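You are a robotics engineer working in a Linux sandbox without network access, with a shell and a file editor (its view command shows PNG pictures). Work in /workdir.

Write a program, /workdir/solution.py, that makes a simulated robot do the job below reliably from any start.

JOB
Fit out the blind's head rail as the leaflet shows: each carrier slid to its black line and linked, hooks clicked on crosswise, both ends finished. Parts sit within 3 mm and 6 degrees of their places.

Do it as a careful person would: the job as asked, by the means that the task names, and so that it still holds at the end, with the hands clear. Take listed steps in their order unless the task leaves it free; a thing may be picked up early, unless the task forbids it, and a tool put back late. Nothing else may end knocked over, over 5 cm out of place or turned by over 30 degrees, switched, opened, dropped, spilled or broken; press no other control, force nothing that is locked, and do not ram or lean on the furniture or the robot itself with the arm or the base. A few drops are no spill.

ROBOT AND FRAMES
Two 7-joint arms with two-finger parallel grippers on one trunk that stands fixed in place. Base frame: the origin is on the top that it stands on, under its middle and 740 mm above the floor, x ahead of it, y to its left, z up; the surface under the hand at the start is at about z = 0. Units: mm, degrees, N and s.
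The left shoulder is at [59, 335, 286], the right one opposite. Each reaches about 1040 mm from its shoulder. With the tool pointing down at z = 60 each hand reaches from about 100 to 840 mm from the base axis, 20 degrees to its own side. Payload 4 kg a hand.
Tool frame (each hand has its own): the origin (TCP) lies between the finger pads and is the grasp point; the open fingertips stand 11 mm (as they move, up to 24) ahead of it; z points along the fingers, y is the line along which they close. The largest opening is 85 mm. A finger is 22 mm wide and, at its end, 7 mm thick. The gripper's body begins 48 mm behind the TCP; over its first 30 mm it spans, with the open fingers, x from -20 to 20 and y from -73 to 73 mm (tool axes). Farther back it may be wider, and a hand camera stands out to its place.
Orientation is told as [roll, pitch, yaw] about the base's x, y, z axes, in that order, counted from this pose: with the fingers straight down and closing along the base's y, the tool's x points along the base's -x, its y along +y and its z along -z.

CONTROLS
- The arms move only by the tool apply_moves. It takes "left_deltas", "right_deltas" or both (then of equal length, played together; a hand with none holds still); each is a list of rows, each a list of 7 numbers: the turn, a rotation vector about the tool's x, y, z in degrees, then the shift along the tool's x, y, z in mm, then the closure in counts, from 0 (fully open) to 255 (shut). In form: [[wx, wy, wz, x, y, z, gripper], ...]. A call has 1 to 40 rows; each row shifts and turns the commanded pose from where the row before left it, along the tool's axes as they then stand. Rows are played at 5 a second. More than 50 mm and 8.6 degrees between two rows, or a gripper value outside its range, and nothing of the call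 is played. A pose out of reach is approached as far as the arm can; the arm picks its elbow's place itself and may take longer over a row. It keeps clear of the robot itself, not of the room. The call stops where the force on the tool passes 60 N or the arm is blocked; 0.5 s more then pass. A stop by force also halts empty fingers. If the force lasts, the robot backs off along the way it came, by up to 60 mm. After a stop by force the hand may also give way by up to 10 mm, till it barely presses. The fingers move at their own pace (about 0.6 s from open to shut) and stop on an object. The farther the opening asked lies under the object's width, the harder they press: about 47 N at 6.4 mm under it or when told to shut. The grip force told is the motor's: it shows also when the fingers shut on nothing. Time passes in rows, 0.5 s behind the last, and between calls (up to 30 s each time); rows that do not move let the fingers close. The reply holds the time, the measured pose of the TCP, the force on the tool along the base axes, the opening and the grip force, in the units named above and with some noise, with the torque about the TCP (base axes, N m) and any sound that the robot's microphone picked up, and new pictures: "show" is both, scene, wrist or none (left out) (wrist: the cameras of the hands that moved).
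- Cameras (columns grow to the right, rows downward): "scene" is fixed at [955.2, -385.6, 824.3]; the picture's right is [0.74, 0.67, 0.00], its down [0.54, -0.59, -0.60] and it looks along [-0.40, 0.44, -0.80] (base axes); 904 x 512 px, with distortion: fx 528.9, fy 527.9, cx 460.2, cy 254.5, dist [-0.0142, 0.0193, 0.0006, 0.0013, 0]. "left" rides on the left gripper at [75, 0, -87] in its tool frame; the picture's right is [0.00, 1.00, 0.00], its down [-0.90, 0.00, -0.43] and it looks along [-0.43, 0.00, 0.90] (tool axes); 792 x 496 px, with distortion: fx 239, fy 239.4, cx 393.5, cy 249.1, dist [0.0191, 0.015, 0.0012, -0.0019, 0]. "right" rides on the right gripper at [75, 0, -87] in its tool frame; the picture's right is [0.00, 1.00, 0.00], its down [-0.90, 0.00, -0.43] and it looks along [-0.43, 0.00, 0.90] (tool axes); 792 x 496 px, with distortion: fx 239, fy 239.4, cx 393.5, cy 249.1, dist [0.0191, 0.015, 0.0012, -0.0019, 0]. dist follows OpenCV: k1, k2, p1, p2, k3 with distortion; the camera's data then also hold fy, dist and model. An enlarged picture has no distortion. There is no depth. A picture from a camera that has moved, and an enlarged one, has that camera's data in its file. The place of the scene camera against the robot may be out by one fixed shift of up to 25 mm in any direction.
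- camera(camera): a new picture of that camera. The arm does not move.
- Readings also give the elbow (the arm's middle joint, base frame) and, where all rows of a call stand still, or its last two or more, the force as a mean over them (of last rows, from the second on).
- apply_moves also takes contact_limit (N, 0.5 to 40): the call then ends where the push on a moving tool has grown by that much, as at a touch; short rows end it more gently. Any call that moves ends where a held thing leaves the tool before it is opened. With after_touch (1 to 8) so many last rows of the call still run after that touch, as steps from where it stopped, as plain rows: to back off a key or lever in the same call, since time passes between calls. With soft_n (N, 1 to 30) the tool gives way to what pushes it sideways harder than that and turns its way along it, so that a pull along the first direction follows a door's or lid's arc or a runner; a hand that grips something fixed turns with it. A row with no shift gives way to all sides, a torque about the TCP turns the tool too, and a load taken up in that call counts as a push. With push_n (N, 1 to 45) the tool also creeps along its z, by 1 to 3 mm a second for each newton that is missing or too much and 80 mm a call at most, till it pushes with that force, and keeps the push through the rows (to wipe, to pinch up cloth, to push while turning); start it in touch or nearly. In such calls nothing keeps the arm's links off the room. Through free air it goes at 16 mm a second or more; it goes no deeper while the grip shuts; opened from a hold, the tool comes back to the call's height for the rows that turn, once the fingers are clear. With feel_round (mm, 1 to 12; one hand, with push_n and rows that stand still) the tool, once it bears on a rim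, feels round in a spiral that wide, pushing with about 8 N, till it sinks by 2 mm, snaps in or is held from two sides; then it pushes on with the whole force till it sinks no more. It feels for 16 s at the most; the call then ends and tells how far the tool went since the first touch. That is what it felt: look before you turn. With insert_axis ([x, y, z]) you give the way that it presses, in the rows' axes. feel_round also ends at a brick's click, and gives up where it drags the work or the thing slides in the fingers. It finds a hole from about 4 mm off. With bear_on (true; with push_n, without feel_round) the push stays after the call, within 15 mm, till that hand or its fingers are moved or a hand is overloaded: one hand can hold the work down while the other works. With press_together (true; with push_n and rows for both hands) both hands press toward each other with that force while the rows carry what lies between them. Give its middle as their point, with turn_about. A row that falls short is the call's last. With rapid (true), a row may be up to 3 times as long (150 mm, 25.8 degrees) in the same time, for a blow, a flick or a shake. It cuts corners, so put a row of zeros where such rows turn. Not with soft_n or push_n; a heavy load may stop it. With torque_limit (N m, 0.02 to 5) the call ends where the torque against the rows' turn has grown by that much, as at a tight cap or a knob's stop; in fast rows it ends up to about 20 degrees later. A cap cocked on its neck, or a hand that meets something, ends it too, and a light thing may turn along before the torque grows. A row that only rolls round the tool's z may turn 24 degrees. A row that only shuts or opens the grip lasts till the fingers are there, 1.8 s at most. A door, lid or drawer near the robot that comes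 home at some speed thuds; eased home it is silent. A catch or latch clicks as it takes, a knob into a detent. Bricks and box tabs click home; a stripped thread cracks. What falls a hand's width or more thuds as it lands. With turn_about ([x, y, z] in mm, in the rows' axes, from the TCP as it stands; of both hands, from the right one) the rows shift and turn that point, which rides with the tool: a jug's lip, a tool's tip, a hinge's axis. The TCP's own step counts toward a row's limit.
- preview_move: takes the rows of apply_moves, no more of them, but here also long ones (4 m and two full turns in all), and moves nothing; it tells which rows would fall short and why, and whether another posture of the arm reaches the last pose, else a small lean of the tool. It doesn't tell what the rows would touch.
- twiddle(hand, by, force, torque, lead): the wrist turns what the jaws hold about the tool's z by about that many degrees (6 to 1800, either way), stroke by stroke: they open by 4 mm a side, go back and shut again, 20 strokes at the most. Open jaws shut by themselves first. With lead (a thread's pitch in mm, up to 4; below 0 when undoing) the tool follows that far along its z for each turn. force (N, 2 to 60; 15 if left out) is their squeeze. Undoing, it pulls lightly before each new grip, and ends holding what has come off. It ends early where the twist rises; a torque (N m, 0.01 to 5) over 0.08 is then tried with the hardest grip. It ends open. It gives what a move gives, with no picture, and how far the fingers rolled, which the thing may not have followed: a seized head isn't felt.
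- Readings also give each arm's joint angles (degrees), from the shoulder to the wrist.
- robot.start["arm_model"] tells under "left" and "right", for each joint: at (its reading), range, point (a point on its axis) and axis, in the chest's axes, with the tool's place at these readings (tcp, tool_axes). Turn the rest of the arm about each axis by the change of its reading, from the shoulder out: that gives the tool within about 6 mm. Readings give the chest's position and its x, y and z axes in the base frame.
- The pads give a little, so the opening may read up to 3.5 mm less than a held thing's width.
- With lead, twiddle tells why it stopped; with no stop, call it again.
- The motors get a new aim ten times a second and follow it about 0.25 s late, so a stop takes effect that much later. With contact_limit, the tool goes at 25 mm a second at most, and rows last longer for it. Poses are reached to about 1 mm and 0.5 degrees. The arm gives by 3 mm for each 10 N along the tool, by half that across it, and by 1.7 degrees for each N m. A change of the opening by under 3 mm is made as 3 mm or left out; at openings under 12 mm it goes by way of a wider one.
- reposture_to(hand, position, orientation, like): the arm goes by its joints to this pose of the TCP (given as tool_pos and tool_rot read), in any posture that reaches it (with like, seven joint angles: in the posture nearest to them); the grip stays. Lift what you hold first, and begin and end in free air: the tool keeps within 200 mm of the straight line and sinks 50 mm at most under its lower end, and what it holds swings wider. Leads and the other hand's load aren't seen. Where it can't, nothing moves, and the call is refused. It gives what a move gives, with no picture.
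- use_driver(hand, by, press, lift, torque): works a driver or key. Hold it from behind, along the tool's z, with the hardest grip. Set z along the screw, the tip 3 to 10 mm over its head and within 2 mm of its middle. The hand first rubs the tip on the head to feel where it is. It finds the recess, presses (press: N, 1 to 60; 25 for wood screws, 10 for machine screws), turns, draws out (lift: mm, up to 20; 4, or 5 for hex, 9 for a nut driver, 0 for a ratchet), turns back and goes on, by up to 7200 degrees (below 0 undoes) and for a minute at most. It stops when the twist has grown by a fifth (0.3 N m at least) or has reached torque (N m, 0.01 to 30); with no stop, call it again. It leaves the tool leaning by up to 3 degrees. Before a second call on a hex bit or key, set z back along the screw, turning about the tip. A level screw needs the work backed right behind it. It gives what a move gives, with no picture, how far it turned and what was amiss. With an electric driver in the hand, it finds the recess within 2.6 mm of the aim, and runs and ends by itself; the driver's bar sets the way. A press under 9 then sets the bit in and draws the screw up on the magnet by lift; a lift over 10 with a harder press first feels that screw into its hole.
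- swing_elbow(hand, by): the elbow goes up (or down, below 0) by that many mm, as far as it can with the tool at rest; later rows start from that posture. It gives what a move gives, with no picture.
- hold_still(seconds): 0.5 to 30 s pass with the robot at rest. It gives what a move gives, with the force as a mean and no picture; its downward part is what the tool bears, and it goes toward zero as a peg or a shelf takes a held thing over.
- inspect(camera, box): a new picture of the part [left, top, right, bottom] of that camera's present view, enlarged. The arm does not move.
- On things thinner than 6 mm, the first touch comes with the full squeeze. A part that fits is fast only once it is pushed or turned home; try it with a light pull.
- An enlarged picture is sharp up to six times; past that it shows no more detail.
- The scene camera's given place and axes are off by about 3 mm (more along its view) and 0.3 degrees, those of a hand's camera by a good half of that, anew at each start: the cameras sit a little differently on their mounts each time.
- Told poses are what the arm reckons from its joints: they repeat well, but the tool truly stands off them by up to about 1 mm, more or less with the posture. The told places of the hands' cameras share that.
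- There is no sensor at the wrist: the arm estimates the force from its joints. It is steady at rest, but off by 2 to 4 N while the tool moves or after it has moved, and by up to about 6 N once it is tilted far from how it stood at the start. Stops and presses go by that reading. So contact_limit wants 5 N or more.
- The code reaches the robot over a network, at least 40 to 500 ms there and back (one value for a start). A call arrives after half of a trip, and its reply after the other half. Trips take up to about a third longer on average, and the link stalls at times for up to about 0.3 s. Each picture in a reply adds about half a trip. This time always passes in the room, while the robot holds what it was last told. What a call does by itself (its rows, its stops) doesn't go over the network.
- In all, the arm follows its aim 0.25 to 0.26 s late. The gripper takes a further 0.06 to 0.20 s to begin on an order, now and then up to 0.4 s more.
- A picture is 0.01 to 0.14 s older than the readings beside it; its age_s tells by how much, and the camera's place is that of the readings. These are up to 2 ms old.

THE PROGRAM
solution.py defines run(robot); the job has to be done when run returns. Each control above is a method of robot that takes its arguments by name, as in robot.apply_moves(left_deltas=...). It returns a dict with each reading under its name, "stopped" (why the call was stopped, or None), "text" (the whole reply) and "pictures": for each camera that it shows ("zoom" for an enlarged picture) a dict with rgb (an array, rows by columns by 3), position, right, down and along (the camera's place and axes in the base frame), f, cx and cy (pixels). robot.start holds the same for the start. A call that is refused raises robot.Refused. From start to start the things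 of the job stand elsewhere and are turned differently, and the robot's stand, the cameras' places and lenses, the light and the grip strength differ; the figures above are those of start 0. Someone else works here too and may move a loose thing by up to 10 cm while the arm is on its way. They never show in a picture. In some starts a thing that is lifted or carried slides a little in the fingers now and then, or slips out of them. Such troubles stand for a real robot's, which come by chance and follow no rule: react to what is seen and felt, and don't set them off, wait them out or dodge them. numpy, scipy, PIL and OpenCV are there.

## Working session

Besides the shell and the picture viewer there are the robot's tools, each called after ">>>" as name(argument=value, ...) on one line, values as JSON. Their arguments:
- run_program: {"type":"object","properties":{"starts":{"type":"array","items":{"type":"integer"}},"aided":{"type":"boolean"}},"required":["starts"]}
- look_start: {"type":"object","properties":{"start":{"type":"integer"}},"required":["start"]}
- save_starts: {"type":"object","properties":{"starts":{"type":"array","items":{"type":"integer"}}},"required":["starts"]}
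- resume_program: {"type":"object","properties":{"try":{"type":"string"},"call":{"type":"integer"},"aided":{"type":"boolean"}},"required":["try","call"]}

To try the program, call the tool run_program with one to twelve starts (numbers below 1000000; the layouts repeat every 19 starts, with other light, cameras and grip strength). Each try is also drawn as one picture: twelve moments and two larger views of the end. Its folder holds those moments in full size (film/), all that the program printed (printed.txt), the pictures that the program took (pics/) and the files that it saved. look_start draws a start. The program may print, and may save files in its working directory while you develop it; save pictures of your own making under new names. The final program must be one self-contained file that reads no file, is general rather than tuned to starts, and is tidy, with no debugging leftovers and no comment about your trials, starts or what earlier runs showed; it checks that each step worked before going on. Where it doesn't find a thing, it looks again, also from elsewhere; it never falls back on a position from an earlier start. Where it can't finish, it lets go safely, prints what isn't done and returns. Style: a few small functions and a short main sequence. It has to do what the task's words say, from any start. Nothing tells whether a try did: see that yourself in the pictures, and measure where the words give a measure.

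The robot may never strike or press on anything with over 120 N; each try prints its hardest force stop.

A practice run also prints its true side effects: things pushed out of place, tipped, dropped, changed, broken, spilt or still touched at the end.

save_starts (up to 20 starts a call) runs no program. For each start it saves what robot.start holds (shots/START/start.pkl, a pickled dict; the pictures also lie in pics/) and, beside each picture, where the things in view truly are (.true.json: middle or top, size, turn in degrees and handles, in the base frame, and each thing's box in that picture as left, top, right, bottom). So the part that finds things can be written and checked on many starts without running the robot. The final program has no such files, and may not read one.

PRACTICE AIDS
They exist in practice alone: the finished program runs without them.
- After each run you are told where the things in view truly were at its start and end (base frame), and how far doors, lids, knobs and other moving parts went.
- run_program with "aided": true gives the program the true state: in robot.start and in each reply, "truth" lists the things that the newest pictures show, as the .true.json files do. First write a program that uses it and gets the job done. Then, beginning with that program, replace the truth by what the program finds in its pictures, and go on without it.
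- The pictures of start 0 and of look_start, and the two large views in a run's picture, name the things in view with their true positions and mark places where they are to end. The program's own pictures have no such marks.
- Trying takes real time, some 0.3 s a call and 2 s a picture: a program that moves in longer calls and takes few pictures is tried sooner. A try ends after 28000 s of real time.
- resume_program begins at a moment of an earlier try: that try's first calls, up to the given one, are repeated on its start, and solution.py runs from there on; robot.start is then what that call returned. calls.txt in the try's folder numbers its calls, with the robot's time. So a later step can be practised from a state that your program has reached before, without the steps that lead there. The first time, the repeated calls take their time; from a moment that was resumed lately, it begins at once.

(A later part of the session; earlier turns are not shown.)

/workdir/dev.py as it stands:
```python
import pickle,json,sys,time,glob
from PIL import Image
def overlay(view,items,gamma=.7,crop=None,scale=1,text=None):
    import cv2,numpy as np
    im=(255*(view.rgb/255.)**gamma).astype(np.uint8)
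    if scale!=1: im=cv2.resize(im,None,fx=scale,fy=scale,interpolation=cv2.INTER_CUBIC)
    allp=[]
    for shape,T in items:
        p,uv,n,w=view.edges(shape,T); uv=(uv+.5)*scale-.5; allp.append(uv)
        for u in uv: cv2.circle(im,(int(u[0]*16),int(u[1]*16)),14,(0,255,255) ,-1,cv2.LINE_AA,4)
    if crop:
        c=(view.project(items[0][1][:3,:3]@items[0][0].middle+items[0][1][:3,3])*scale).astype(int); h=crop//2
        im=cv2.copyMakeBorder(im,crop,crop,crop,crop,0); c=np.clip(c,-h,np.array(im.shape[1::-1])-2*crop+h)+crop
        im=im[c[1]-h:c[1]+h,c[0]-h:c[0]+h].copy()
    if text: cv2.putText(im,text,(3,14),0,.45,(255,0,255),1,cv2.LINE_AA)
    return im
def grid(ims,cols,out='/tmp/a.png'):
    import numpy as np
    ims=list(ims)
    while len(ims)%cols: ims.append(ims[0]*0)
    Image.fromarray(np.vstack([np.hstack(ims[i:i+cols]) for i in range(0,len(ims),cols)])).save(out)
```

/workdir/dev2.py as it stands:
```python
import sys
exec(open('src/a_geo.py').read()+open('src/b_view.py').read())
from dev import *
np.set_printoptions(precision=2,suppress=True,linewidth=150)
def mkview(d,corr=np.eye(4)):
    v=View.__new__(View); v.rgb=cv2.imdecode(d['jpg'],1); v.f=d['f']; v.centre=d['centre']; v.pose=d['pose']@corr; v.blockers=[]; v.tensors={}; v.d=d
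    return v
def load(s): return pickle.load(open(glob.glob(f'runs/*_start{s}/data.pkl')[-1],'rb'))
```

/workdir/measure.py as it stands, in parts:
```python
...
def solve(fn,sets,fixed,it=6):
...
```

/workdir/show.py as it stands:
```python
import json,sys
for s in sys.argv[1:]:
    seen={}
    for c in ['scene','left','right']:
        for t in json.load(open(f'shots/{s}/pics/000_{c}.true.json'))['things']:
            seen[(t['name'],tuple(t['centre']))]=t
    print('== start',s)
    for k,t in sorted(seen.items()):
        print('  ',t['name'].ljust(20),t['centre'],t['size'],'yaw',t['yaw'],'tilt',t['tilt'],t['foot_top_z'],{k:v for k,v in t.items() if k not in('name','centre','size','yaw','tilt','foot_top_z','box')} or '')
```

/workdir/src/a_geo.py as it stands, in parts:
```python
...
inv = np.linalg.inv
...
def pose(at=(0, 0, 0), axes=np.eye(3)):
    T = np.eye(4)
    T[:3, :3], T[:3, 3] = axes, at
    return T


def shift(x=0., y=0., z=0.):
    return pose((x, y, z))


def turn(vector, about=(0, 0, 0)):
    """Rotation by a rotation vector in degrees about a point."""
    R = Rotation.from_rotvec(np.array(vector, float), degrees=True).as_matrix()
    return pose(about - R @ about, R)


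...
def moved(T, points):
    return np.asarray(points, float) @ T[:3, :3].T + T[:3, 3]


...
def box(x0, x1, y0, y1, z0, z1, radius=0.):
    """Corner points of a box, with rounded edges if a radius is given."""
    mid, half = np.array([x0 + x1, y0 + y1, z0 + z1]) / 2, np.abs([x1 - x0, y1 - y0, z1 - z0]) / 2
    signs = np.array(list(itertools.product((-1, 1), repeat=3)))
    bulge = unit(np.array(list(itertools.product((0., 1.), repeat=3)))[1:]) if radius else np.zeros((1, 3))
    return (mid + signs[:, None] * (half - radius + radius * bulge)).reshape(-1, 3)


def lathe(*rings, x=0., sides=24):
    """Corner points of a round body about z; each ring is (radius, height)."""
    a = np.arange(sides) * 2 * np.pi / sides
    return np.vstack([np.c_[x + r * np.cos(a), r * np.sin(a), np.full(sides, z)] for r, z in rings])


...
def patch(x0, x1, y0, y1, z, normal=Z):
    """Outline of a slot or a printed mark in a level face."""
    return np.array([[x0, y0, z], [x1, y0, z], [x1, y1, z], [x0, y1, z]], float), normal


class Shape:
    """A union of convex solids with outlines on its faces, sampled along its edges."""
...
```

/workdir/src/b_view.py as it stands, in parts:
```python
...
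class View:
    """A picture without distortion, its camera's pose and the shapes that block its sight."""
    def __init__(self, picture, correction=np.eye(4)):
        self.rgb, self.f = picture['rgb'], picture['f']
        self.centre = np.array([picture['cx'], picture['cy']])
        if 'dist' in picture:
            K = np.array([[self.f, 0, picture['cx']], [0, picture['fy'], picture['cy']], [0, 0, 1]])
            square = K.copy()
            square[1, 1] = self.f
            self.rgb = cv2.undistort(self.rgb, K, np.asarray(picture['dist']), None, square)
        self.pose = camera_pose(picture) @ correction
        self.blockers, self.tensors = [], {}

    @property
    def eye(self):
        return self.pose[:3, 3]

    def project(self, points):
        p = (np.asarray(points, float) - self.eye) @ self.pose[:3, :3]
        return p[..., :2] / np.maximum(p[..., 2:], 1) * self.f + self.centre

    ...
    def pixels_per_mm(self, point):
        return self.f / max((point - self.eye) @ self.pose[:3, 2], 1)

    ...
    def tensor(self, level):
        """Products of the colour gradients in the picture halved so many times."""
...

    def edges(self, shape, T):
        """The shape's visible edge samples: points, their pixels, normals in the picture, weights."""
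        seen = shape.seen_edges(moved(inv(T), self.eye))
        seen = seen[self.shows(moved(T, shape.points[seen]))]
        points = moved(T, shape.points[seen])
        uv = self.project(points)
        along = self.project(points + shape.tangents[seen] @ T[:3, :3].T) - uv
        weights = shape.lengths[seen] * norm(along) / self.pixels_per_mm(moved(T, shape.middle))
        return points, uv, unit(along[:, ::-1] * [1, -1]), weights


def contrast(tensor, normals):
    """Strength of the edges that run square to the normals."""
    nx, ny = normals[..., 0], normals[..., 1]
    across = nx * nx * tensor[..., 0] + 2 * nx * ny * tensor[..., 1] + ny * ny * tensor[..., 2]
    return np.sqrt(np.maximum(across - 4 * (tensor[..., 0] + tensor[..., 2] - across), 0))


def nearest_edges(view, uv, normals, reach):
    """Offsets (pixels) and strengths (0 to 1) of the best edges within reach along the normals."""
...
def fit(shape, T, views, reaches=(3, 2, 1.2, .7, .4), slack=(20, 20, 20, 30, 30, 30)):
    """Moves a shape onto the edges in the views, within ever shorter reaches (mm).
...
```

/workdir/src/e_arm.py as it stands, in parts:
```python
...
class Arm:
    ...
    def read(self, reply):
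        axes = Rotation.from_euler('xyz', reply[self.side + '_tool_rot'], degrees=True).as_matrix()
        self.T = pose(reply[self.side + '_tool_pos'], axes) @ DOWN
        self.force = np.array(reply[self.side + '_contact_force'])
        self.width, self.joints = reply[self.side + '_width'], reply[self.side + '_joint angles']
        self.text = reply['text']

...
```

View /tmp/a.png

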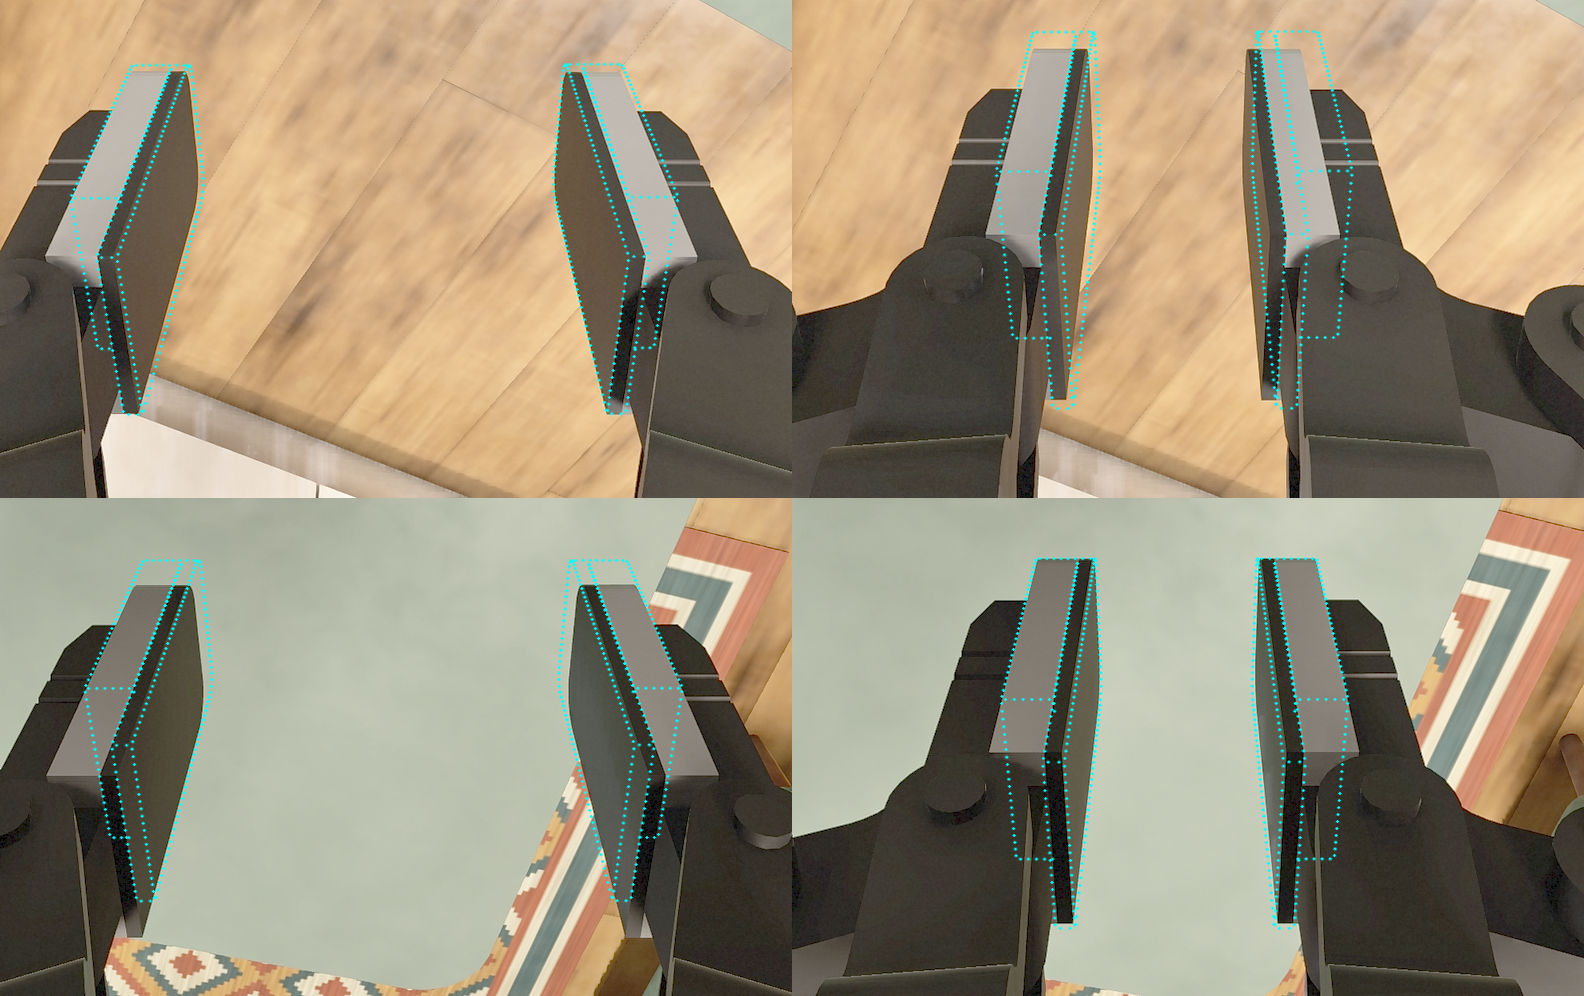

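```bash
cd /workdir && python - <<'E'
s=open('src/b_view.py').read()
s=s.replace('''        self.blockers, self.tensors = [], {}
''','''        self.blockers, self.tensors, self.maps = [], {}, {}
''')
s=s.replace('''    def edges(self, shape, T):
''','''    def edge_maps(self, level):
        """How likely an edge is at each pixel of that halved picture, for twelve directions."""
        if level not in self.maps:
            a = np.arange(12) * np.pi / 12
            squares = [contrast(self.tensor(level), n) ** 2 for n in np.c_[np.cos(a), np.sin(a)]]
            self.maps[level] = np.pad(np.float32([c / (c + .15 ** 2) for c in squares]), ((0, 0), (99, 99), (99, 99)))
        return self.maps[level]

    def edges(self, shape, T):
''')
s+='''

def search(shape, poses, views, spans, grain=1.):
    """Shifts each pose within the spans to where most of its edges show; returns the poses, best first."""
    steps = np.stack(np.meshgrid(*(np.arange(-(s // grain), s // grain + 1) * grain for s in spans)), -1).reshape(-1, 3)
    middle, layers, results = moved(poses[0], shape.middle), [], []
    for view in views:
        level = int(np.clip(np.round(np.log2(view.pixels_per_mm(middle) * grain)), 0, 4))
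        du, dv = np.clip(np.rint((view.project(middle + steps) - view.project(middle)) / 2 ** level), -98, 98).astype(int).T
        size = np.ptp(dv) + 1, np.ptp(du) + 1
        windows = np.lib.stride_tricks.sliding_window_view(view.edge_maps(level), size, axis=(1, 2))
        layers.append((view, 2 ** level, windows, [99 + du.min(), 99 + dv.min()], dv - dv.min(), du - du.min()))
    for T in poses:
        found, total = np.zeros(len(steps)), 1e-9
        for view, size, windows, corner, dv, du in layers:
            _, uv, normals, weights = view.edges(shape, T)
            u, v = (np.rint(uv / size).astype(int) + corner).T
            directions = np.rint(np.arctan2(normals[:, 1], normals[:, 0]) * 12 / np.pi).astype(int) % 12
            found += np.tensordot(np.float32(weights), windows[directions, v, u], 1)[dv, du]
            total += weights.sum()
        results.append((found.max() / total, shift(*steps[found.argmax()]) @ T))
    return [T for _, T in sorted(results, key=lambda r: -r[0])]
'''
open('src/b_view.py','w').write(s)
s=open('dev2.py').read().replace("v.tensors={};","v.tensors={}; v.maps={};")
open('dev2.py','w').write(s)
E
cat > pfit.py <<'E'
# parametric fit: items = list of [view, T, extra-args]; groups share a pose correction
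from dev2 import *
from scipy.spatial import cKDTree
import inspect
def pfit(fn,groups,fixed=(),reaches=(1.2,.9,.6,.5,.4,.3,.3),rot=True,P=None):
    """groups: list of [T,[(view,args,Toff)...]]"""
    P0={k:float(v.default) for k,v in inspect.signature(fn).parameters.items() if v.default is not inspect._empty}
    P={**P0,**(P or {})}
    free=[k for k in P if k not in fixed]; n=len(free)
    for reach in reaches:
        cache={}
        def model(args):
            if args not in cache:
                sh=fn(*args,**P); D={}
                for k in free:
                    alt=fn(*args,**{**P,k:P[k]+.02})
                    j=cKDTree(np.c_[alt.points,alt.faces.sum(1)]).query(np.c_[sh.points,sh.faces.sum(1)])[1]; D[k]=np.clip((alt.points[j]-sh.points)/.02,-5,5)
                cache[args]=sh,D,cKDTree(sh.points)
            return cache[args]
        H=np.eye(n+6*len(groups))*.02; g=np.zeros(len(H)); sc_=[]
        for a,(T,vs) in enumerate(groups):
            if not rot:
                for k in range(3,6): H[n+6*a+k,n+6*a+k]=1e9
            for v,args in vs:
                sh,D,tree=model(args)
                pts,uv,nr,w=v.edges(sh,T)
                if not len(pts): continue
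                loc=moved(inv(T),pts); j=tree.query(loc)[1]
                sc=v.pixels_per_mm(pts.mean(0)); off,st=nearest_edges(v,uv,nr,max(1.5,reach*sc))
                sl=np.stack([((v.project(pts+.01*T[:3,k])-uv)*nr).sum(1)/.01/sc for k in range(3)],1)
                J=np.zeros((len(pts),len(H)))
                for b,k in enumerate(free): J[:,b]=(sl*D[k][j]).sum(1)
                J[:,n+6*a:n+6*a+6]=np.c_[sl,np.radians(np.cross(loc-sh.middle,sl))]
                sc_.append((w*st*np.exp(-(off/sc/reach)**2)).sum()/w.sum())
                w=w*st/(1+(off/sc/reach*2)**2)**2
                H+=J.T*w@J; g+=J.T*w@off/sc
        d=np.linalg.solve(H,g)
        for b,k in enumerate(free): P[k]+=np.clip(d[b],-1,1)
        for a in range(len(groups)): e=d[n+6*a:n+6*a+6]; groups[a][0]=groups[a][0]@shift(*e[:3])@turn(e[3:],sh.middle)
    print(fn.__name__,{k:round(float(v),2) for k,v in P.items()},'score',np.round(np.mean(sc_),2))
    return P
E
cat > pads.py <<'E'
from pfit import *
def tip(w): return np.sqrt(57.15**2-(w/2-4.9)**2)-32.05
def pads(w,rub=1.9,th=7.3,gl=37.,r=2.,hw=11.,dt=0.,dw=0.):
    t=tip(w)+dt*(w<30); w=w+dw; a=np.radians(np.arange(0,91,22.5))
    def slab(y0,y1,l): return [(sx*x,y,z) for sx in(-1,1) for y in(y0,y1) for x,z in [(hw,t-l)]+list(zip(hw-r+r*np.cos(a),t-r+r*np.sin(a)))]
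    sol=[];out=[]
    for s in(-1,1):
        sol+=[slab(s*w/2,s*(w/2+th),gl)]
        out+=[(np.array([[hw,s*(w/2+rub),t-gl],[hw,s*(w/2+rub),t-r]]),X)]
    return Shape(sol,out,step=1)
if __name__=='__main__':
    o=[];G=[]
    for s in (19,22,26,29):
        D=load(s)
        for i,d in enumerate(D['fing']):
            w=(50.3,20.3)[i%2]
            v=mkview(d); v.pose=inv(d['T'])@v.pose; sh=pads(w)
            T=search(sh,[shift(*(v.pose[:3,2]*k)) for k in (-4,-2,0,2,4)],[v],(5,5,0),.5)[0]
            T,sc=fit(sh,T,[v],(1.2,.7,.4,.3),(5,5,5,.01,.01,.01))
            print(s,d['side'],d['w'],T[:3,3],round(sc,2))
            if i%2==0: G.append([T,[]])
            G[-1][1].append((v,(w,)))
    P=pfit(pads,G,['hw'],rot=False)
    print(np.array([g[0][:3,3] for g in G]), np.mean([g[0][:3,3] for g in G],0))
    for T,vs in G[1:5:3]:
        for v,a in vs: o.append(overlay(v,[(pads(*a,**P),T)],gamma=.45))
    grid(o,2)
E
python pads.py
```

```text
19 left 50.5 [-0.17  2.84 -2.82] 0.6
19 left 20.5 [-1.17  2.92 -1.88] 0.61
19 right 50.2 [-2.03 -2.45 -0.05] 0.59
19 right 20.1 [-3.04 -2.46  0.7 ] 0.64
22 left 50.4 [-0.84  0.49  0.68] 0.58
22 left 20.4 [-1.7   0.52  1.48] 0.61
22 right 50.4 [-0.24 -0.41  0.32] 0.61
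22 right 19.9 [-1.39 -0.37  1.86] 0.6
26 left 50.4 [-1.83 -1.35 -3.31] 0.57
26 left 20.4 [-2.71 -1.39 -2.25] 0.57
26 right 50.4 [-0.24  0.2   1.27] 0.59
26 right 20.4 [-1.4   0.17  2.96] 0.57
29 left 50.4 [ 2.23 -0.61 -3.26] 0.59
29 left 20.3 [ 1.44 -0.61 -2.65] 0.62
29 right 49.9 [ 1.17 -1.17 -1.92] 0.62
29 right 20.0 [ 0.17 -1.18 -0.75] 0.63
pads {'rub': 1.55, 'th': 6.61, 'gl': 37.37, 'r': 4.77, 'hw': 11.0, 'dt': -0.27, 'dw': 0.04} score 0.85
[[ 0.67  2.82 -2.38]
 [-1.28 -2.45  0.34]
 [-0.09  0.5   1.1 ]
 [ 0.61 -0.4   0.77]
 [-1.06 -1.33 -2.92]
 [ 0.71  0.2   1.65]
 [ 2.93 -0.6  -2.87]
 [ 1.95 -1.17 -1.48]] [ 0.56 -0.31 -0.72]
```

View /tmp/a.png

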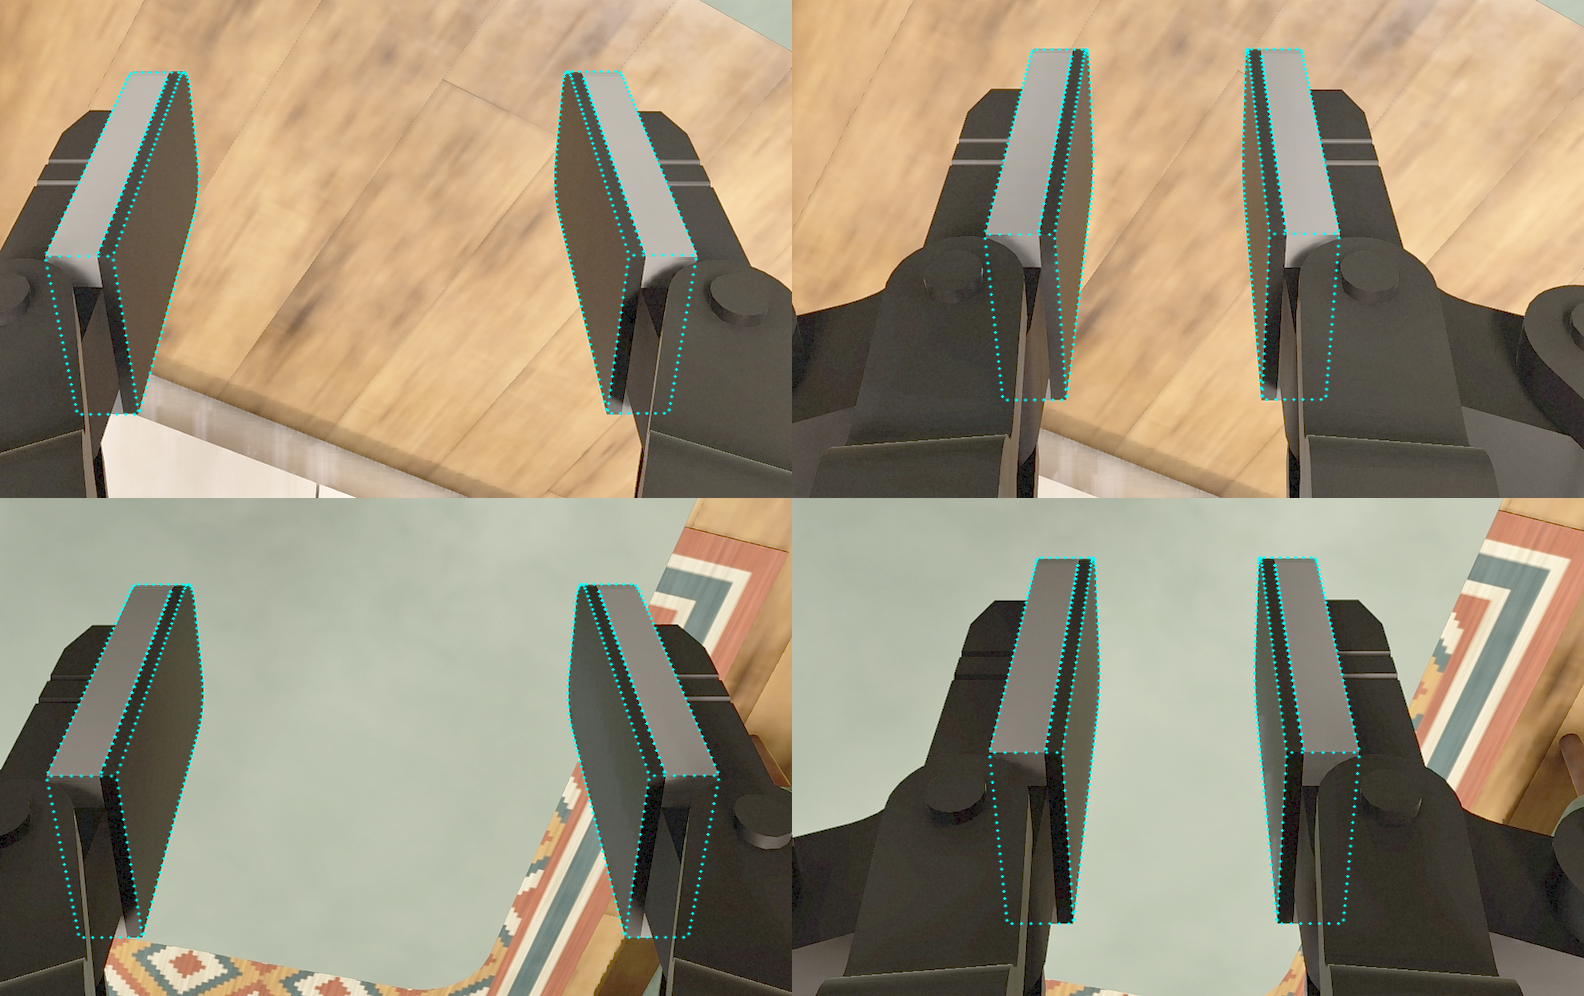

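```bash
cd /workdir && cat > cal.py <<'E'
from pfit import *
def tip(w): return np.sqrt(57.15**2-(w/2-4.9)**2)-32.05
def pads(w,rub=1.55,th=6.6,gl=37.4,r=4.8,hw=11.):
    t=tip(w); a=np.radians(np.arange(0,91,22.5))
    def slab(y0,y1,l): return [(sx*x,y,z) for sx in(-1,1) for y in(y0,y1) for x,z in [(hw,t-l)]+list(zip(hw-r+r*np.cos(a),t-r+r*np.sin(a)))]
    return Shape([slab(s*w/2,s*(w/2+th),gl) for s in(-1,1)],[(np.array([[hw,s*(w/2+rub),t-gl],[hw,s*(w/2+rub),t-r]]),X) for s in(-1,1)],step=1)
def calib(v,Ttool,w):
    v.pose=inv(Ttool)@v.pose; sh=pads(w)
    T=search(sh,[shift(*(v.pose[:3,2]*k)) for k in (-4,-2,0,2,4)],[v],(5,5,0),.5)[0]
    T,sc=fit(sh,T,[v],(1.2,.7,.4,.3),(5,5,5,.01,.01,.01))
    return inv(v.pose)@inv(T)@v.pose,T[:3,3],sc
if __name__=='__main__':
    Z2=pickle.load(open('runs/007_start5/z.pkl','rb'))
    print(Z2.keys())
    for k in Z2:
        if k.startswith('fing'):
            p,R,w=Z2[k]['pose']; print(k,w,calib(View(Z2[k]),pose(p,R),w)[1:])
    Zs=pickle.load(open('runs/005_start5/close5.pkl','rb')); print(Zs.keys())
E
python cal.py; cat runs/005_start5/printed.txt | head -20; cat runs/005_start5/calls.txt | head -70 | cut -c1-120; python show.py 5 | grep -i rail
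```

```text
dict_keys(['fing_0', 'fing_120', 'fing_170', 'fing_210', 'fing_255', 'leaf170_180_30', 'leaf110_180_30', 'leaf50_180_30', 'leaf-20_180_30', 'leaf-90_180_30', 'leaf-150_180_30', 'eye_180_25', 'eye_90_25', 'eye_90_-25', 'eye_0_15'])
fing_0 84.8 (array([ 1.27,  1.28, -2.23]), np.float64(0.8387945944358852))
fing_120 45.2 (array([-1.43,  2.36, -0.56]), np.float64(0.5078830751524069))
fing_170 28.4 (array([-3.01,  0.84,  1.02]), np.float64(0.4971839771236796))
fing_210 15.2 (array([ 0.88,  1.51, -3.52]), np.float64(0.7814949142865785))
fing_255 0.0 (array([-2.4 ,  0.79,  1.68]), np.float64(0.37272982967005597))
dict_keys(['carrier_0_-25', 'plug_0_-25', 'stop_0_-25', 'eye_0_-25', 'carrier_0_25', 'plug_0_25', 'stop_0_25', 'eye_0_25', 'carrier_90_25', 'plug_90_25', 'stop_90_25', 'eye_90_25', 'carrier_180_25', 'plug_180_25', 'stop_180_25', 'eye_180_25', 'railopen_180_10', 'railopen_270_35', 'railopen_250_30', 'railopen_270_-15', 'hookup_0_-25', 'hookly_0_-25', 'link_0_-25', 'hookup_0_25', 'hookly_0_25', 'link_0_25', 'hookup_90_25', 'hookly_90_25', 'link_90_25', 'hookup_180_25', 'hookly_180_25', 'link_180_25', 'head_180_10', 'head_180_-25'])
right go [ 480 -350  300] at [ 479.7 -349.7  300.3] rot [0.0, -0.2, 0.0] F [ 0.9 -0.5  0. ] w 85.2 q [46.8, 30.6, 79.6, 90.6, -30.3, 84.0, -145.4] t 1.1
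left go [511.7 310.  107.5] at [511.  310.7 107.3] rot [-0.1, 25.2, 0.0] F [-1.6  0.3  0.9] w 85.2 q [-11.3, 52.6, -26.1, 73.0, 16.2, 83.8, 164.5] t 3.1
left go [601.7 215.  103.5] at [601.8 214.2 103.6] rot [0.3, 25.0, 0.1] F [-1.3  1.7  0.2] w 85.2 q [2.6, 66.7, -25.2, 40.2, 15.9, 100.3, 161.2] t 4.9
left go [667.7  77.   86.5] at [634.9 144.7  95.4] rot [0.1, 24.8, 0.0] F [-1.   1.5  0.6] w 85.2 q [14.1, 81.9, -23.4, 3.6, 16.0, 118.6, 162.3] t 7.1
left go [597.7 102.   94.5] at [597.5 101.7  94.6] rot [0.3, 24.8, 0.1] F [-0.2  2.   1.2] w 85.2 q [13.7, 72.1, -25.6, 28.8, 13.9, 104.2, 153.6] t 8.9
left go [550 250 220] at [550.2 252.2 219.6] rot [0.0, 24.8, 0.0] F [-0.5  1.   0.9] w 85.2 q [-2.9, 51.4, -26.3, 51.8, 12.9, 104.1, 161.9] t 11.3
left go [444.  310.  103.6] at [443.6 309.1 103. ] rot [0.0, -24.7, -0.3] F [ 0.1  1.2 -0.1] w 85.2 q [16.6, 20.7, 15.5, 139.9, 42.7, -6.2, 133.6] t 14.3
left go [530.2 215.   97.8] at [530.8 217.   99. ] rot [-0.1, -24.8, 0.4] F [1.1 1.7 0.3] w 85.2 q [23.0, 29.0, 6.5, 121.6, 36.6, 7.3, 126.1] t 16.9
left go [596.2  77.   80.8] at [595.8  75.9  79.6] rot [0.3, -25.1, -0.1] F [ 0.7  2.3 -1.3] w 85.2 q [34.8, 41.2, 4.2, 99.1, 30.5, 21.1, 121.0] t 18.9
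left go [526.2 102.   88.8] at [527.  102.   89.6] rot [-0.1, -25.3, 0.0] F [0.6 0.9 0.9] w 85.2 q [41.8, 34.2, 10.9, 113.7, 34.2, 13.6, 114.0] t 21.2
left go [550 250 220] at [550.2 250.4 219.8] rot [-0.5, -25.2, 0.1] F [ 1.1  0.3 -1.4] w 85.2 q [2.2, 16.7, -12.3, 110.8, 17.8, 29.2, 153.1] t 23.5
left go [482.  272.  103.6] at [481.3 272.7 103.2] rot [-0.1, -25.0, 90.3] F [-1.3 -0.5  0. ] w 85.2 q [42.8, 39.5, 28.8, 102.4, 7.5, 50.4, 66.1] t 26.6
left go [572.  173.2  97.8] at [572.  172.4  97.1] rot [0.2, -25.1, 90.0] F [-1.1  1.8 -0.5] w 85.2 q [42.4, 52.5, 26.0, 73.3, 2.6, 68.0, 64.9] t 28.4
left go [638.   35.2  80.8] at [637.3  34.8  81.5] rot [0.0, -25.1, 90.0] F [-0.1  1.   0. ] w 85.2 q [40.2, 74.6, 22.8, 22.8, -0.7, 97.5, 58.9] t 30.6
left go [568.   60.2  88.8] at [568.3  60.8  88.9] rot [-0.2, -24.8, 90.0] F [-0.5  1.1  0.1] w 85.2 q [48.0, 60.1, 24.6, 56.8, -0.3, 79.3, 57.6] t 32.3
left go [550 250 220] at [551.1 250.3 220.3] rot [-0.1, -24.7, 89.5] F [-0.8  0.2  0.1] w 85.2 q [38.8, 37.0, 27.8, 79.0, 7.9, 73.8, 72.8] t 34.7
left go [520.  310.  103.6] at [519.9 309.7 102.9] rot [-0.5, -25.0, -179.4] F [-0.8  0.8  1.7] w 85.2 q [21.3, 55.2, 39.9, 72.8, -26.6, 87.8, 18.8] t 37.8
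left go [613.8 215.   97.8] at [612.9 214.4  97.9] rot [-0.2, -25.2, 179.8] F [-2.4 -0.1  0. ] w 85.2 q [18.7, 69.0, 35.3, 36.5, -32.1, 105.7, 1.9] t 39.7
left go [679.8  77.   80.8] at [638.4 162.3  92.3] rot [0.5, -25.0, 179.8] F [0.2 0.5 1.3] w 85.2 q [15.2, 79.4, 31.8, 9.0, -36.7, 117.4, -11.9] t 41.7
left go [609.8 102.   88.8] at [610.1 102.6  88.3] rot [-0.4, -24.8, -179.9] F [-0.4  0.6 -0.1] w 85.2 q [23.8, 74.6, 31.5, 22.6, -35.3, 110.3, -12.9] t 43.3
1 1.1 s apply_moves
2 3.1 s apply_moves
3 3.3 s camera
4 3.6 s inspect
5 4.9 s apply_moves
6 5.1 s camera
7 5.4 s inspect
8 7.1 s apply_moves
9 7.3 s camera
10 7.6 s inspect
11 8.9 s apply_moves
12 9.1 s camera
13 9.4 s inspect
14 11.3 s apply_moves
15 14.3 s apply_moves
16 14.4 s camera
17 14.7 s inspect
18 16.9 s apply_moves
19 17.1 s camera
20 17.3 s inspect
21 18.9 s apply_moves
22 19.0 s camera
23 19.3 s inspect
24 21.2 s apply_moves
25 21.4 s camera
26 21.6 s inspect
27 23.5 s apply_moves
28 26.6 s apply_moves
29 26.8 s camera
30 27.0 s inspect
31 28.4 s apply_moves
32 28.6 s camera
33 28.8 s inspect
34 30.6 s apply_moves
35 30.7 s camera
36 31.0 s inspect
37 32.3 s apply_moves
38 32.5 s camera
39 32.8 s inspect
40 34.7 s apply_moves
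41 37.8 s apply_moves
42 37.9 s camera
43 38.2 s inspect
44 39.7 s apply_moves
45 39.9 s camera
46 40.2 s inspect
47 41.7 s apply_moves
48 41.9 s camera
49 42.1 s inspect
50 43.3 s apply_moves
51 43.5 s camera
52 43.7 s inspect
53 45.5 s apply_moves
54 47.4 s apply_moves
55 47.6 s camera
56 47.9 s inspect
57 49.8 s apply_moves
58 51.6 s apply_moves
59 53.9 s apply_moves
60 54.1 s camera
61 54.4 s inspect
62 55.8 s apply_moves
63 56.0 s camera
64 56.3 s inspect
65 58.4 s apply_moves
66 58.6 s camera
67 58.9 s inspect
68 61.1 s apply_moves
69 63.5 s apply_moves
70 63.6 s camera
   blind head rail      [370.0, -20.0, 22.0] [430.0, 42.0, 44.0] yaw 90.0 tilt 0 [0.0, 44.0] 
```

```bash
cd /workdir && python - <<'E'
from cal import *
Z2=pickle.load(open('runs/007_start5/z.pkl','rb'))
o=[]
for k in ['fing_0','fing_120','fing_170','fing_210']:
    p,R,w=Z2[k]['pose']; v=View(Z2[k]); c,t,s=calib(v,pose(p,R),w); print(v.pose,v.f); o.append(overlay(v,[(pads(w),shift(*t))],gamma=.45))
grid(o,2)
E
```

```text
[[ -0.    -0.9   -0.43  75.9 ]
 [  1.     0.    -0.    -0.24]
 [  0.    -0.43   0.9  -88.  ]
 [  0.     0.     0.     1.  ]] 721.9
[[  0.    -0.9   -0.43  75.3 ]
 [  1.     0.    -0.    -0.04]
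 [  0.    -0.43   0.9  -88.2 ]
 [  0.     0.     0.     1.  ]] 721.9
[[ -0.    -0.9   -0.43  75.3 ]
 [  1.     0.    -0.    -0.04]
 [  0.    -0.43   0.9  -88.3 ]
 [  0.     0.     0.     1.  ]] 721.9
[[ -0.    -0.9   -0.43  75.3 ]
 [  1.     0.    -0.    -0.04]
 [  0.    -0.43   0.9  -88.3 ]
 [  0.     0.     0.     1.  ]] 721.9
```

View /tmp/a.png

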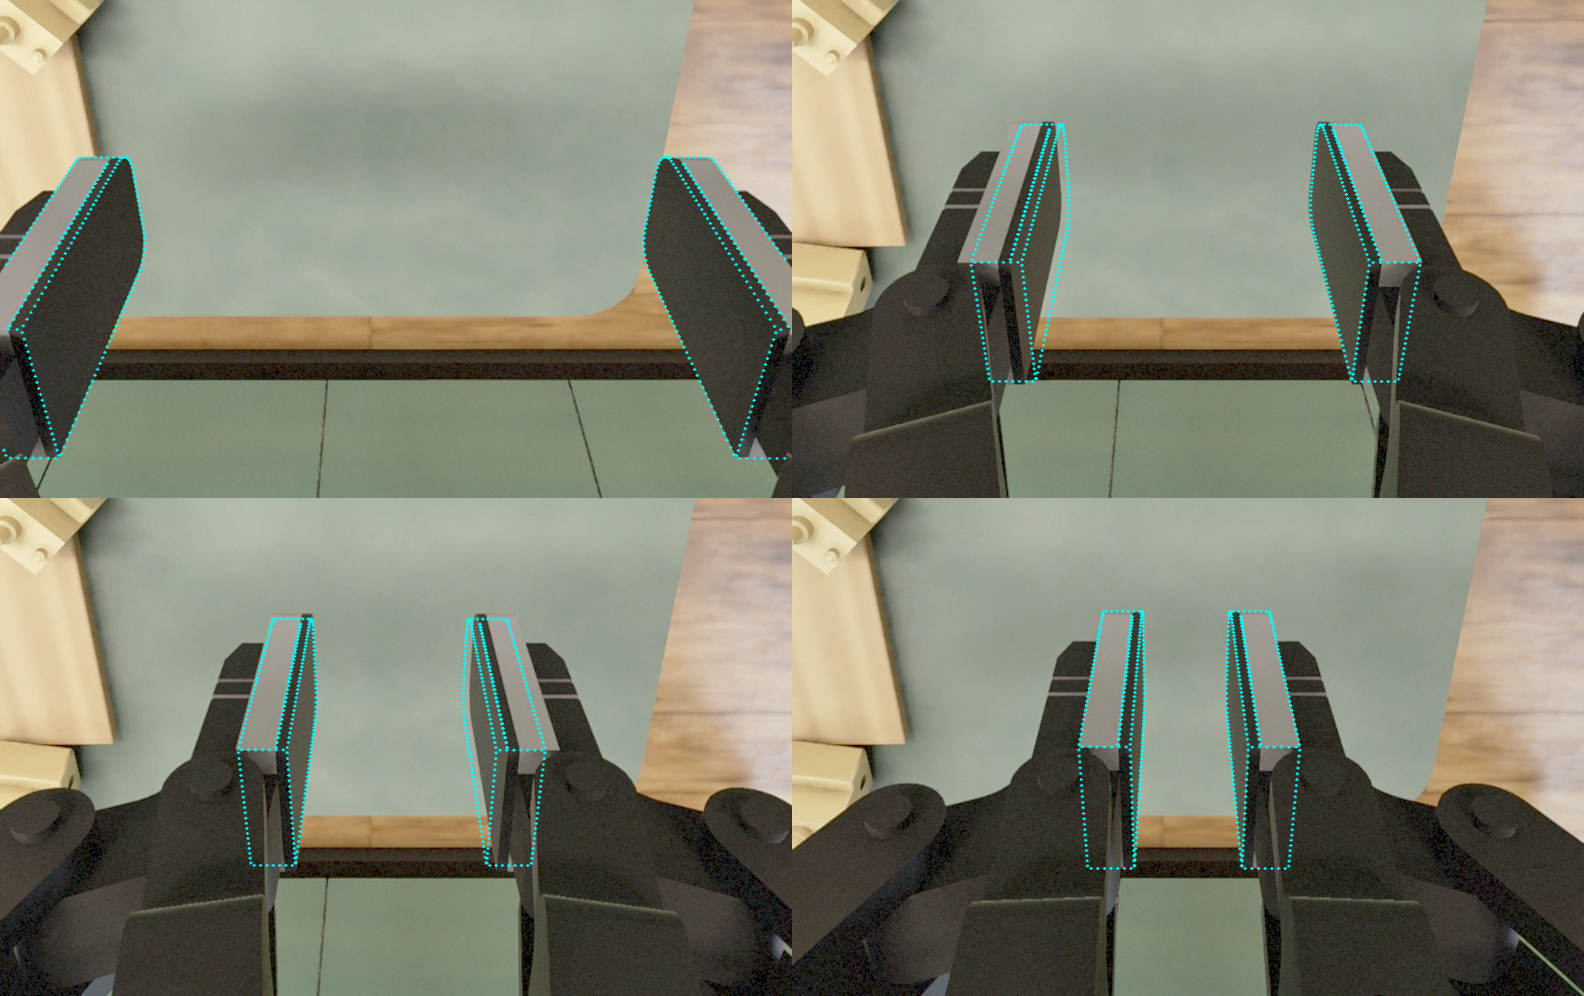

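```bash
cd /workdir && python - <<'E'
s=open('cal.py').read()
s=s.replace('''    T=search(sh,[shift(*(v.pose[:3,2]*k)) for k in (-4,-2,0,2,4)],[v],(5,5,0),.5)[0]
    T,sc=fit(sh,T,[v],(1.2,.7,.4,.3),(5,5,5,.01,.01,.01))
''','''    T,sc=max((fit(sh,T,[v],(1.2,.7,.4,.3),(5,5,5,.01,.01,.01)) for T in search(sh,[shift(*(v.pose[:3,2]*k)) for k in range(-6,7,2)],[v],(5,5,0),.3)),key=lambda r:r[1])
''')
open('cal.py','w').write(s)
E
python cal.py; python - <<'E'
import sys; sys.path.insert(0,'/workdir')
import os; os.chdir('/workdir')
from cal import *
Zs=pickle.load(open('runs/005_start5/close5.pkl','rb'))
grid([(255*(Zs[k]['rgb']/255)**.7).astype(np.uint8) for k in Zs if k[:4] in('rail','head')],2)
E
```

```text
dict_keys(['fing_0', 'fing_120', 'fing_170', 'fing_210', 'fing_255', 'leaf170_180_30', 'leaf110_180_30', 'leaf50_180_30', 'leaf-20_180_30', 'leaf-90_180_30', 'leaf-150_180_30', 'eye_180_25', 'eye_90_25', 'eye_90_-25', 'eye_0_15'])
fing_0 84.8 (array([ 1.27,  1.28, -2.23]), np.float64(0.8371106864073719))
fing_120 45.2 (array([ 0.72,  1.52, -2.99]), np.float64(0.8108008800441373))
fing_170 28.4 (array([ 0.43,  1.51, -2.9 ]), np.float64(0.8112457640908953))
fing_210 15.2 (array([ 0.84,  1.51, -3.47]), np.float64(0.7823712397451262))
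fing_255 0.0 (array([-0.71,  0.69, -1.16]), np.float64(0.41086870550513876))
dict_keys(['carrier_0_-25', 'plug_0_-25', 'stop_0_-25', 'eye_0_-25', 'carrier_0_25', 'plug_0_25', 'stop_0_25', 'eye_0_25', 'carrier_90_25', 'plug_90_25', 'stop_90_25', 'eye_90_25', 'carrier_180_25', 'plug_180_25', 'stop_180_25', 'eye_180_25', 'railopen_180_10', 'railopen_270_35', 'railopen_250_30', 'railopen_270_-15', 'hookup_0_-25', 'hookly_0_-25', 'link_0_-25', 'hookup_0_25', 'hookly_0_25', 'link_0_25', 'hookup_90_25', 'hookly_90_25', 'link_90_25', 'hookup_180_25', 'hookly_180_25', 'link_180_25', 'head_180_10', 'head_180_-25'])
```

View /tmp/a.png

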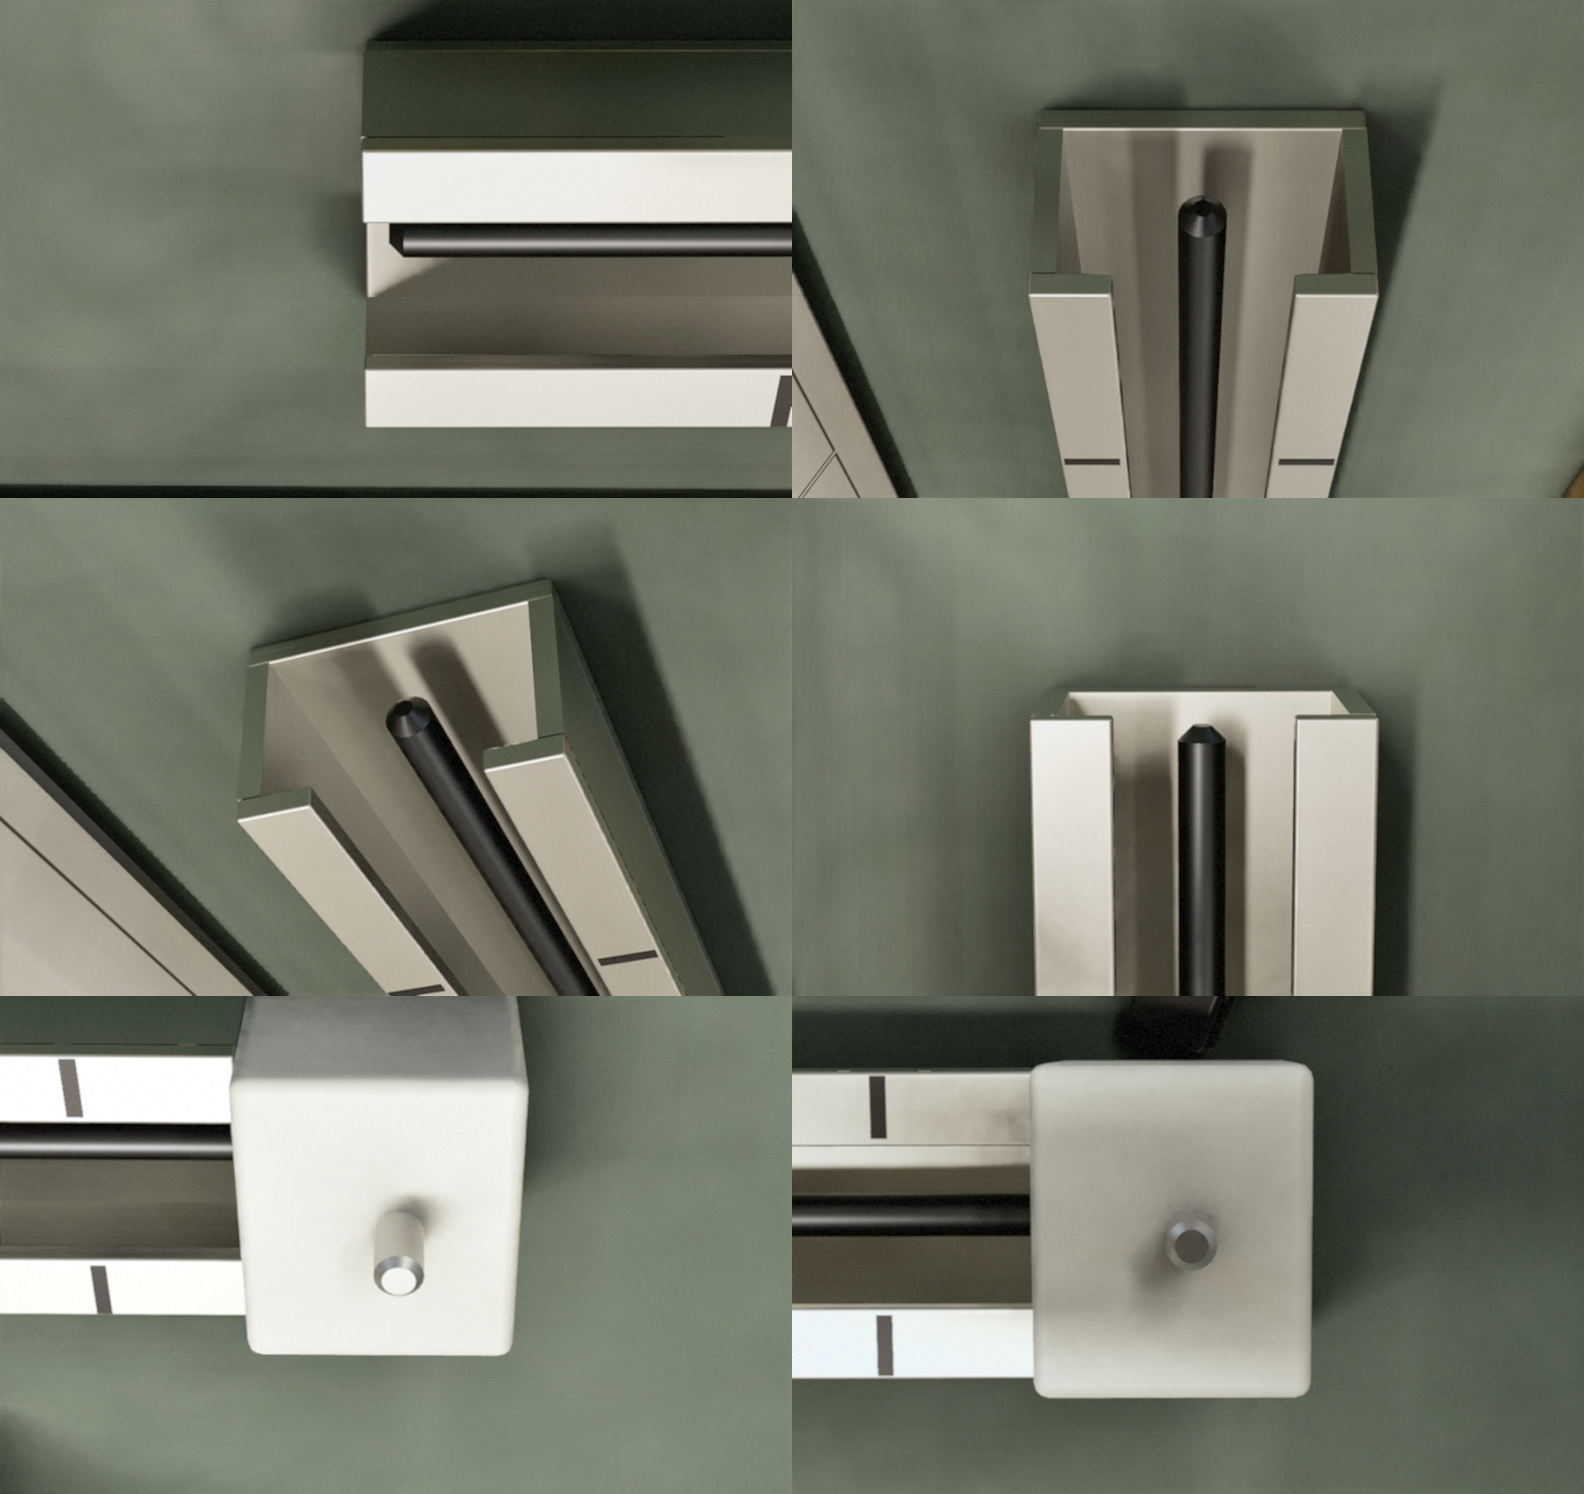

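```bash
cd /workdir && cat > meas2.py <<'E'
from cal import *
import measure as M
Zs=M.Zs; Z2=M.Z2
p,R,w=Z2['fing_120']['pose']; C5=calib(View(Z2['fing_120']),pose(p,R),w)[0]
def rail(L=430,W=40,H=28,wall=3,fl=3,lip=3,slot=21,rz=13,rr=3,re=2,hl=35,hw=42,hh=32,hr=1.5,sx=15,sr=3,st=44,l0=55,pitch=80,lw=1.8,la=11.5,lb=19):
    rod=moved(shift(0,0,rz)@turn(90*Y),lathe((rr,hl),(rr,L-re-2),(rr-2,L-re),sides=16))
    sol=[box(hl,L,-W/2,W/2,0,fl),rod,box(0,hl,-hw/2,hw/2,0,hh,hr),lathe((sr,hh),(sr,st-1),(sr-1,st),x=sx)]
    for s in(-1,1): sol+=[box(hl,L,s*W/2,s*(W/2-wall),fl,H-lip),box(hl,L,s*W/2,s*slot/2,H-lip,H)]
    return Shape(sol,[patch(l0+k*pitch-lw/2,l0+k*pitch+lw/2,s*la,s*lb,H) for k in range(5) for s in(-1,1)],step=1.5)
if __name__=='__main__':
    T0=pose([370,-20,0])@turn(90*Z)@shift(-215)
    sh=rail(); G=[]
    vs=[View(Zs[k],C5) for k in Zs if k[:4]=='rail']; vh=[View(Zs[k],C5) for k in Zs if k[:4]=='head']
    T,s=fit(sh,T0,vs+vh,(4,3,2,1.2,.7)); print(T,s)
    for v in vs+vh:
        T1,s=fit(sh,T,[v],(2,1.2,.7),(2,2,2,1,1,1)); print((inv(T)@T1)[:3,3],s); G.append([T1,[(v,())]])
    P=pfit(rail,G,['L','pitch','hw'],(1.5,1.2,.9,.6,.5,.4,.3,.3))
    sh=rail(**P)
    for T1,_ in G: print(moved(T1,[430,0,0]),moved(T1,[0,0,0]))
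    grid([overlay(vs[0][0],[(sh,T1)]) for T1,vs in G],2)
E
python meas2.py
```

```text
[[  -0.     -1.      0.01  371.62]
 [   1.     -0.     -0.   -234.39]
 [   0.      0.01    1.     -0.85]
 [   0.      0.      0.      1.  ]] 0.6416764906270029
[-0.33 -0.01  2.37] 0.85896552638221
[-0.64  0.9   0.71] 0.6892661859517656
[-1.04  1.95 -0.47] 0.6769230182361287
[-0.63  0.31  2.72] 0.9032546254021376
[ 0.52  2.32 -1.96] 0.6490197658453087
[ 0.72  0.46 -2.95] 0.8202866463943908
rail {'L': 430.0, 'W': 40.03, 'H': 26.18, 'wall': 2.97, 'fl': 3.18, 'lip': 0.1, 'slot': 21.25, 'rz': 12.81, 'rr': 2.94, 're': 2.0, 'hl': 35.15, 'hw': 42.0, 'hh': 33.26, 'hr': 0.0, 'sx': 15.06, 'sr': 3.03, 'st': 44.44, 'l0': 56.46, 'pitch': 80.0, 'lw': 0.02, 'la': 10.6, 'lb': 20.09} score 0.73
[368.41 195.5   -1.73] [ 368.65 -234.5    -3.51]
[370.35 194.49  -0.31] [ 370.7  -235.51   -2.32]
[369.83 194.37  -0.68] [ 368.73 -235.62   -3.53]
[370.26 195.26  -0.84] [ 371.21 -234.74   -0.02]
[367.75 196.09  -7.68] [ 366.57 -233.9    -7.85]
[370.2  195.94  -9.23] [ 370.83 -234.06   -8.46]
```

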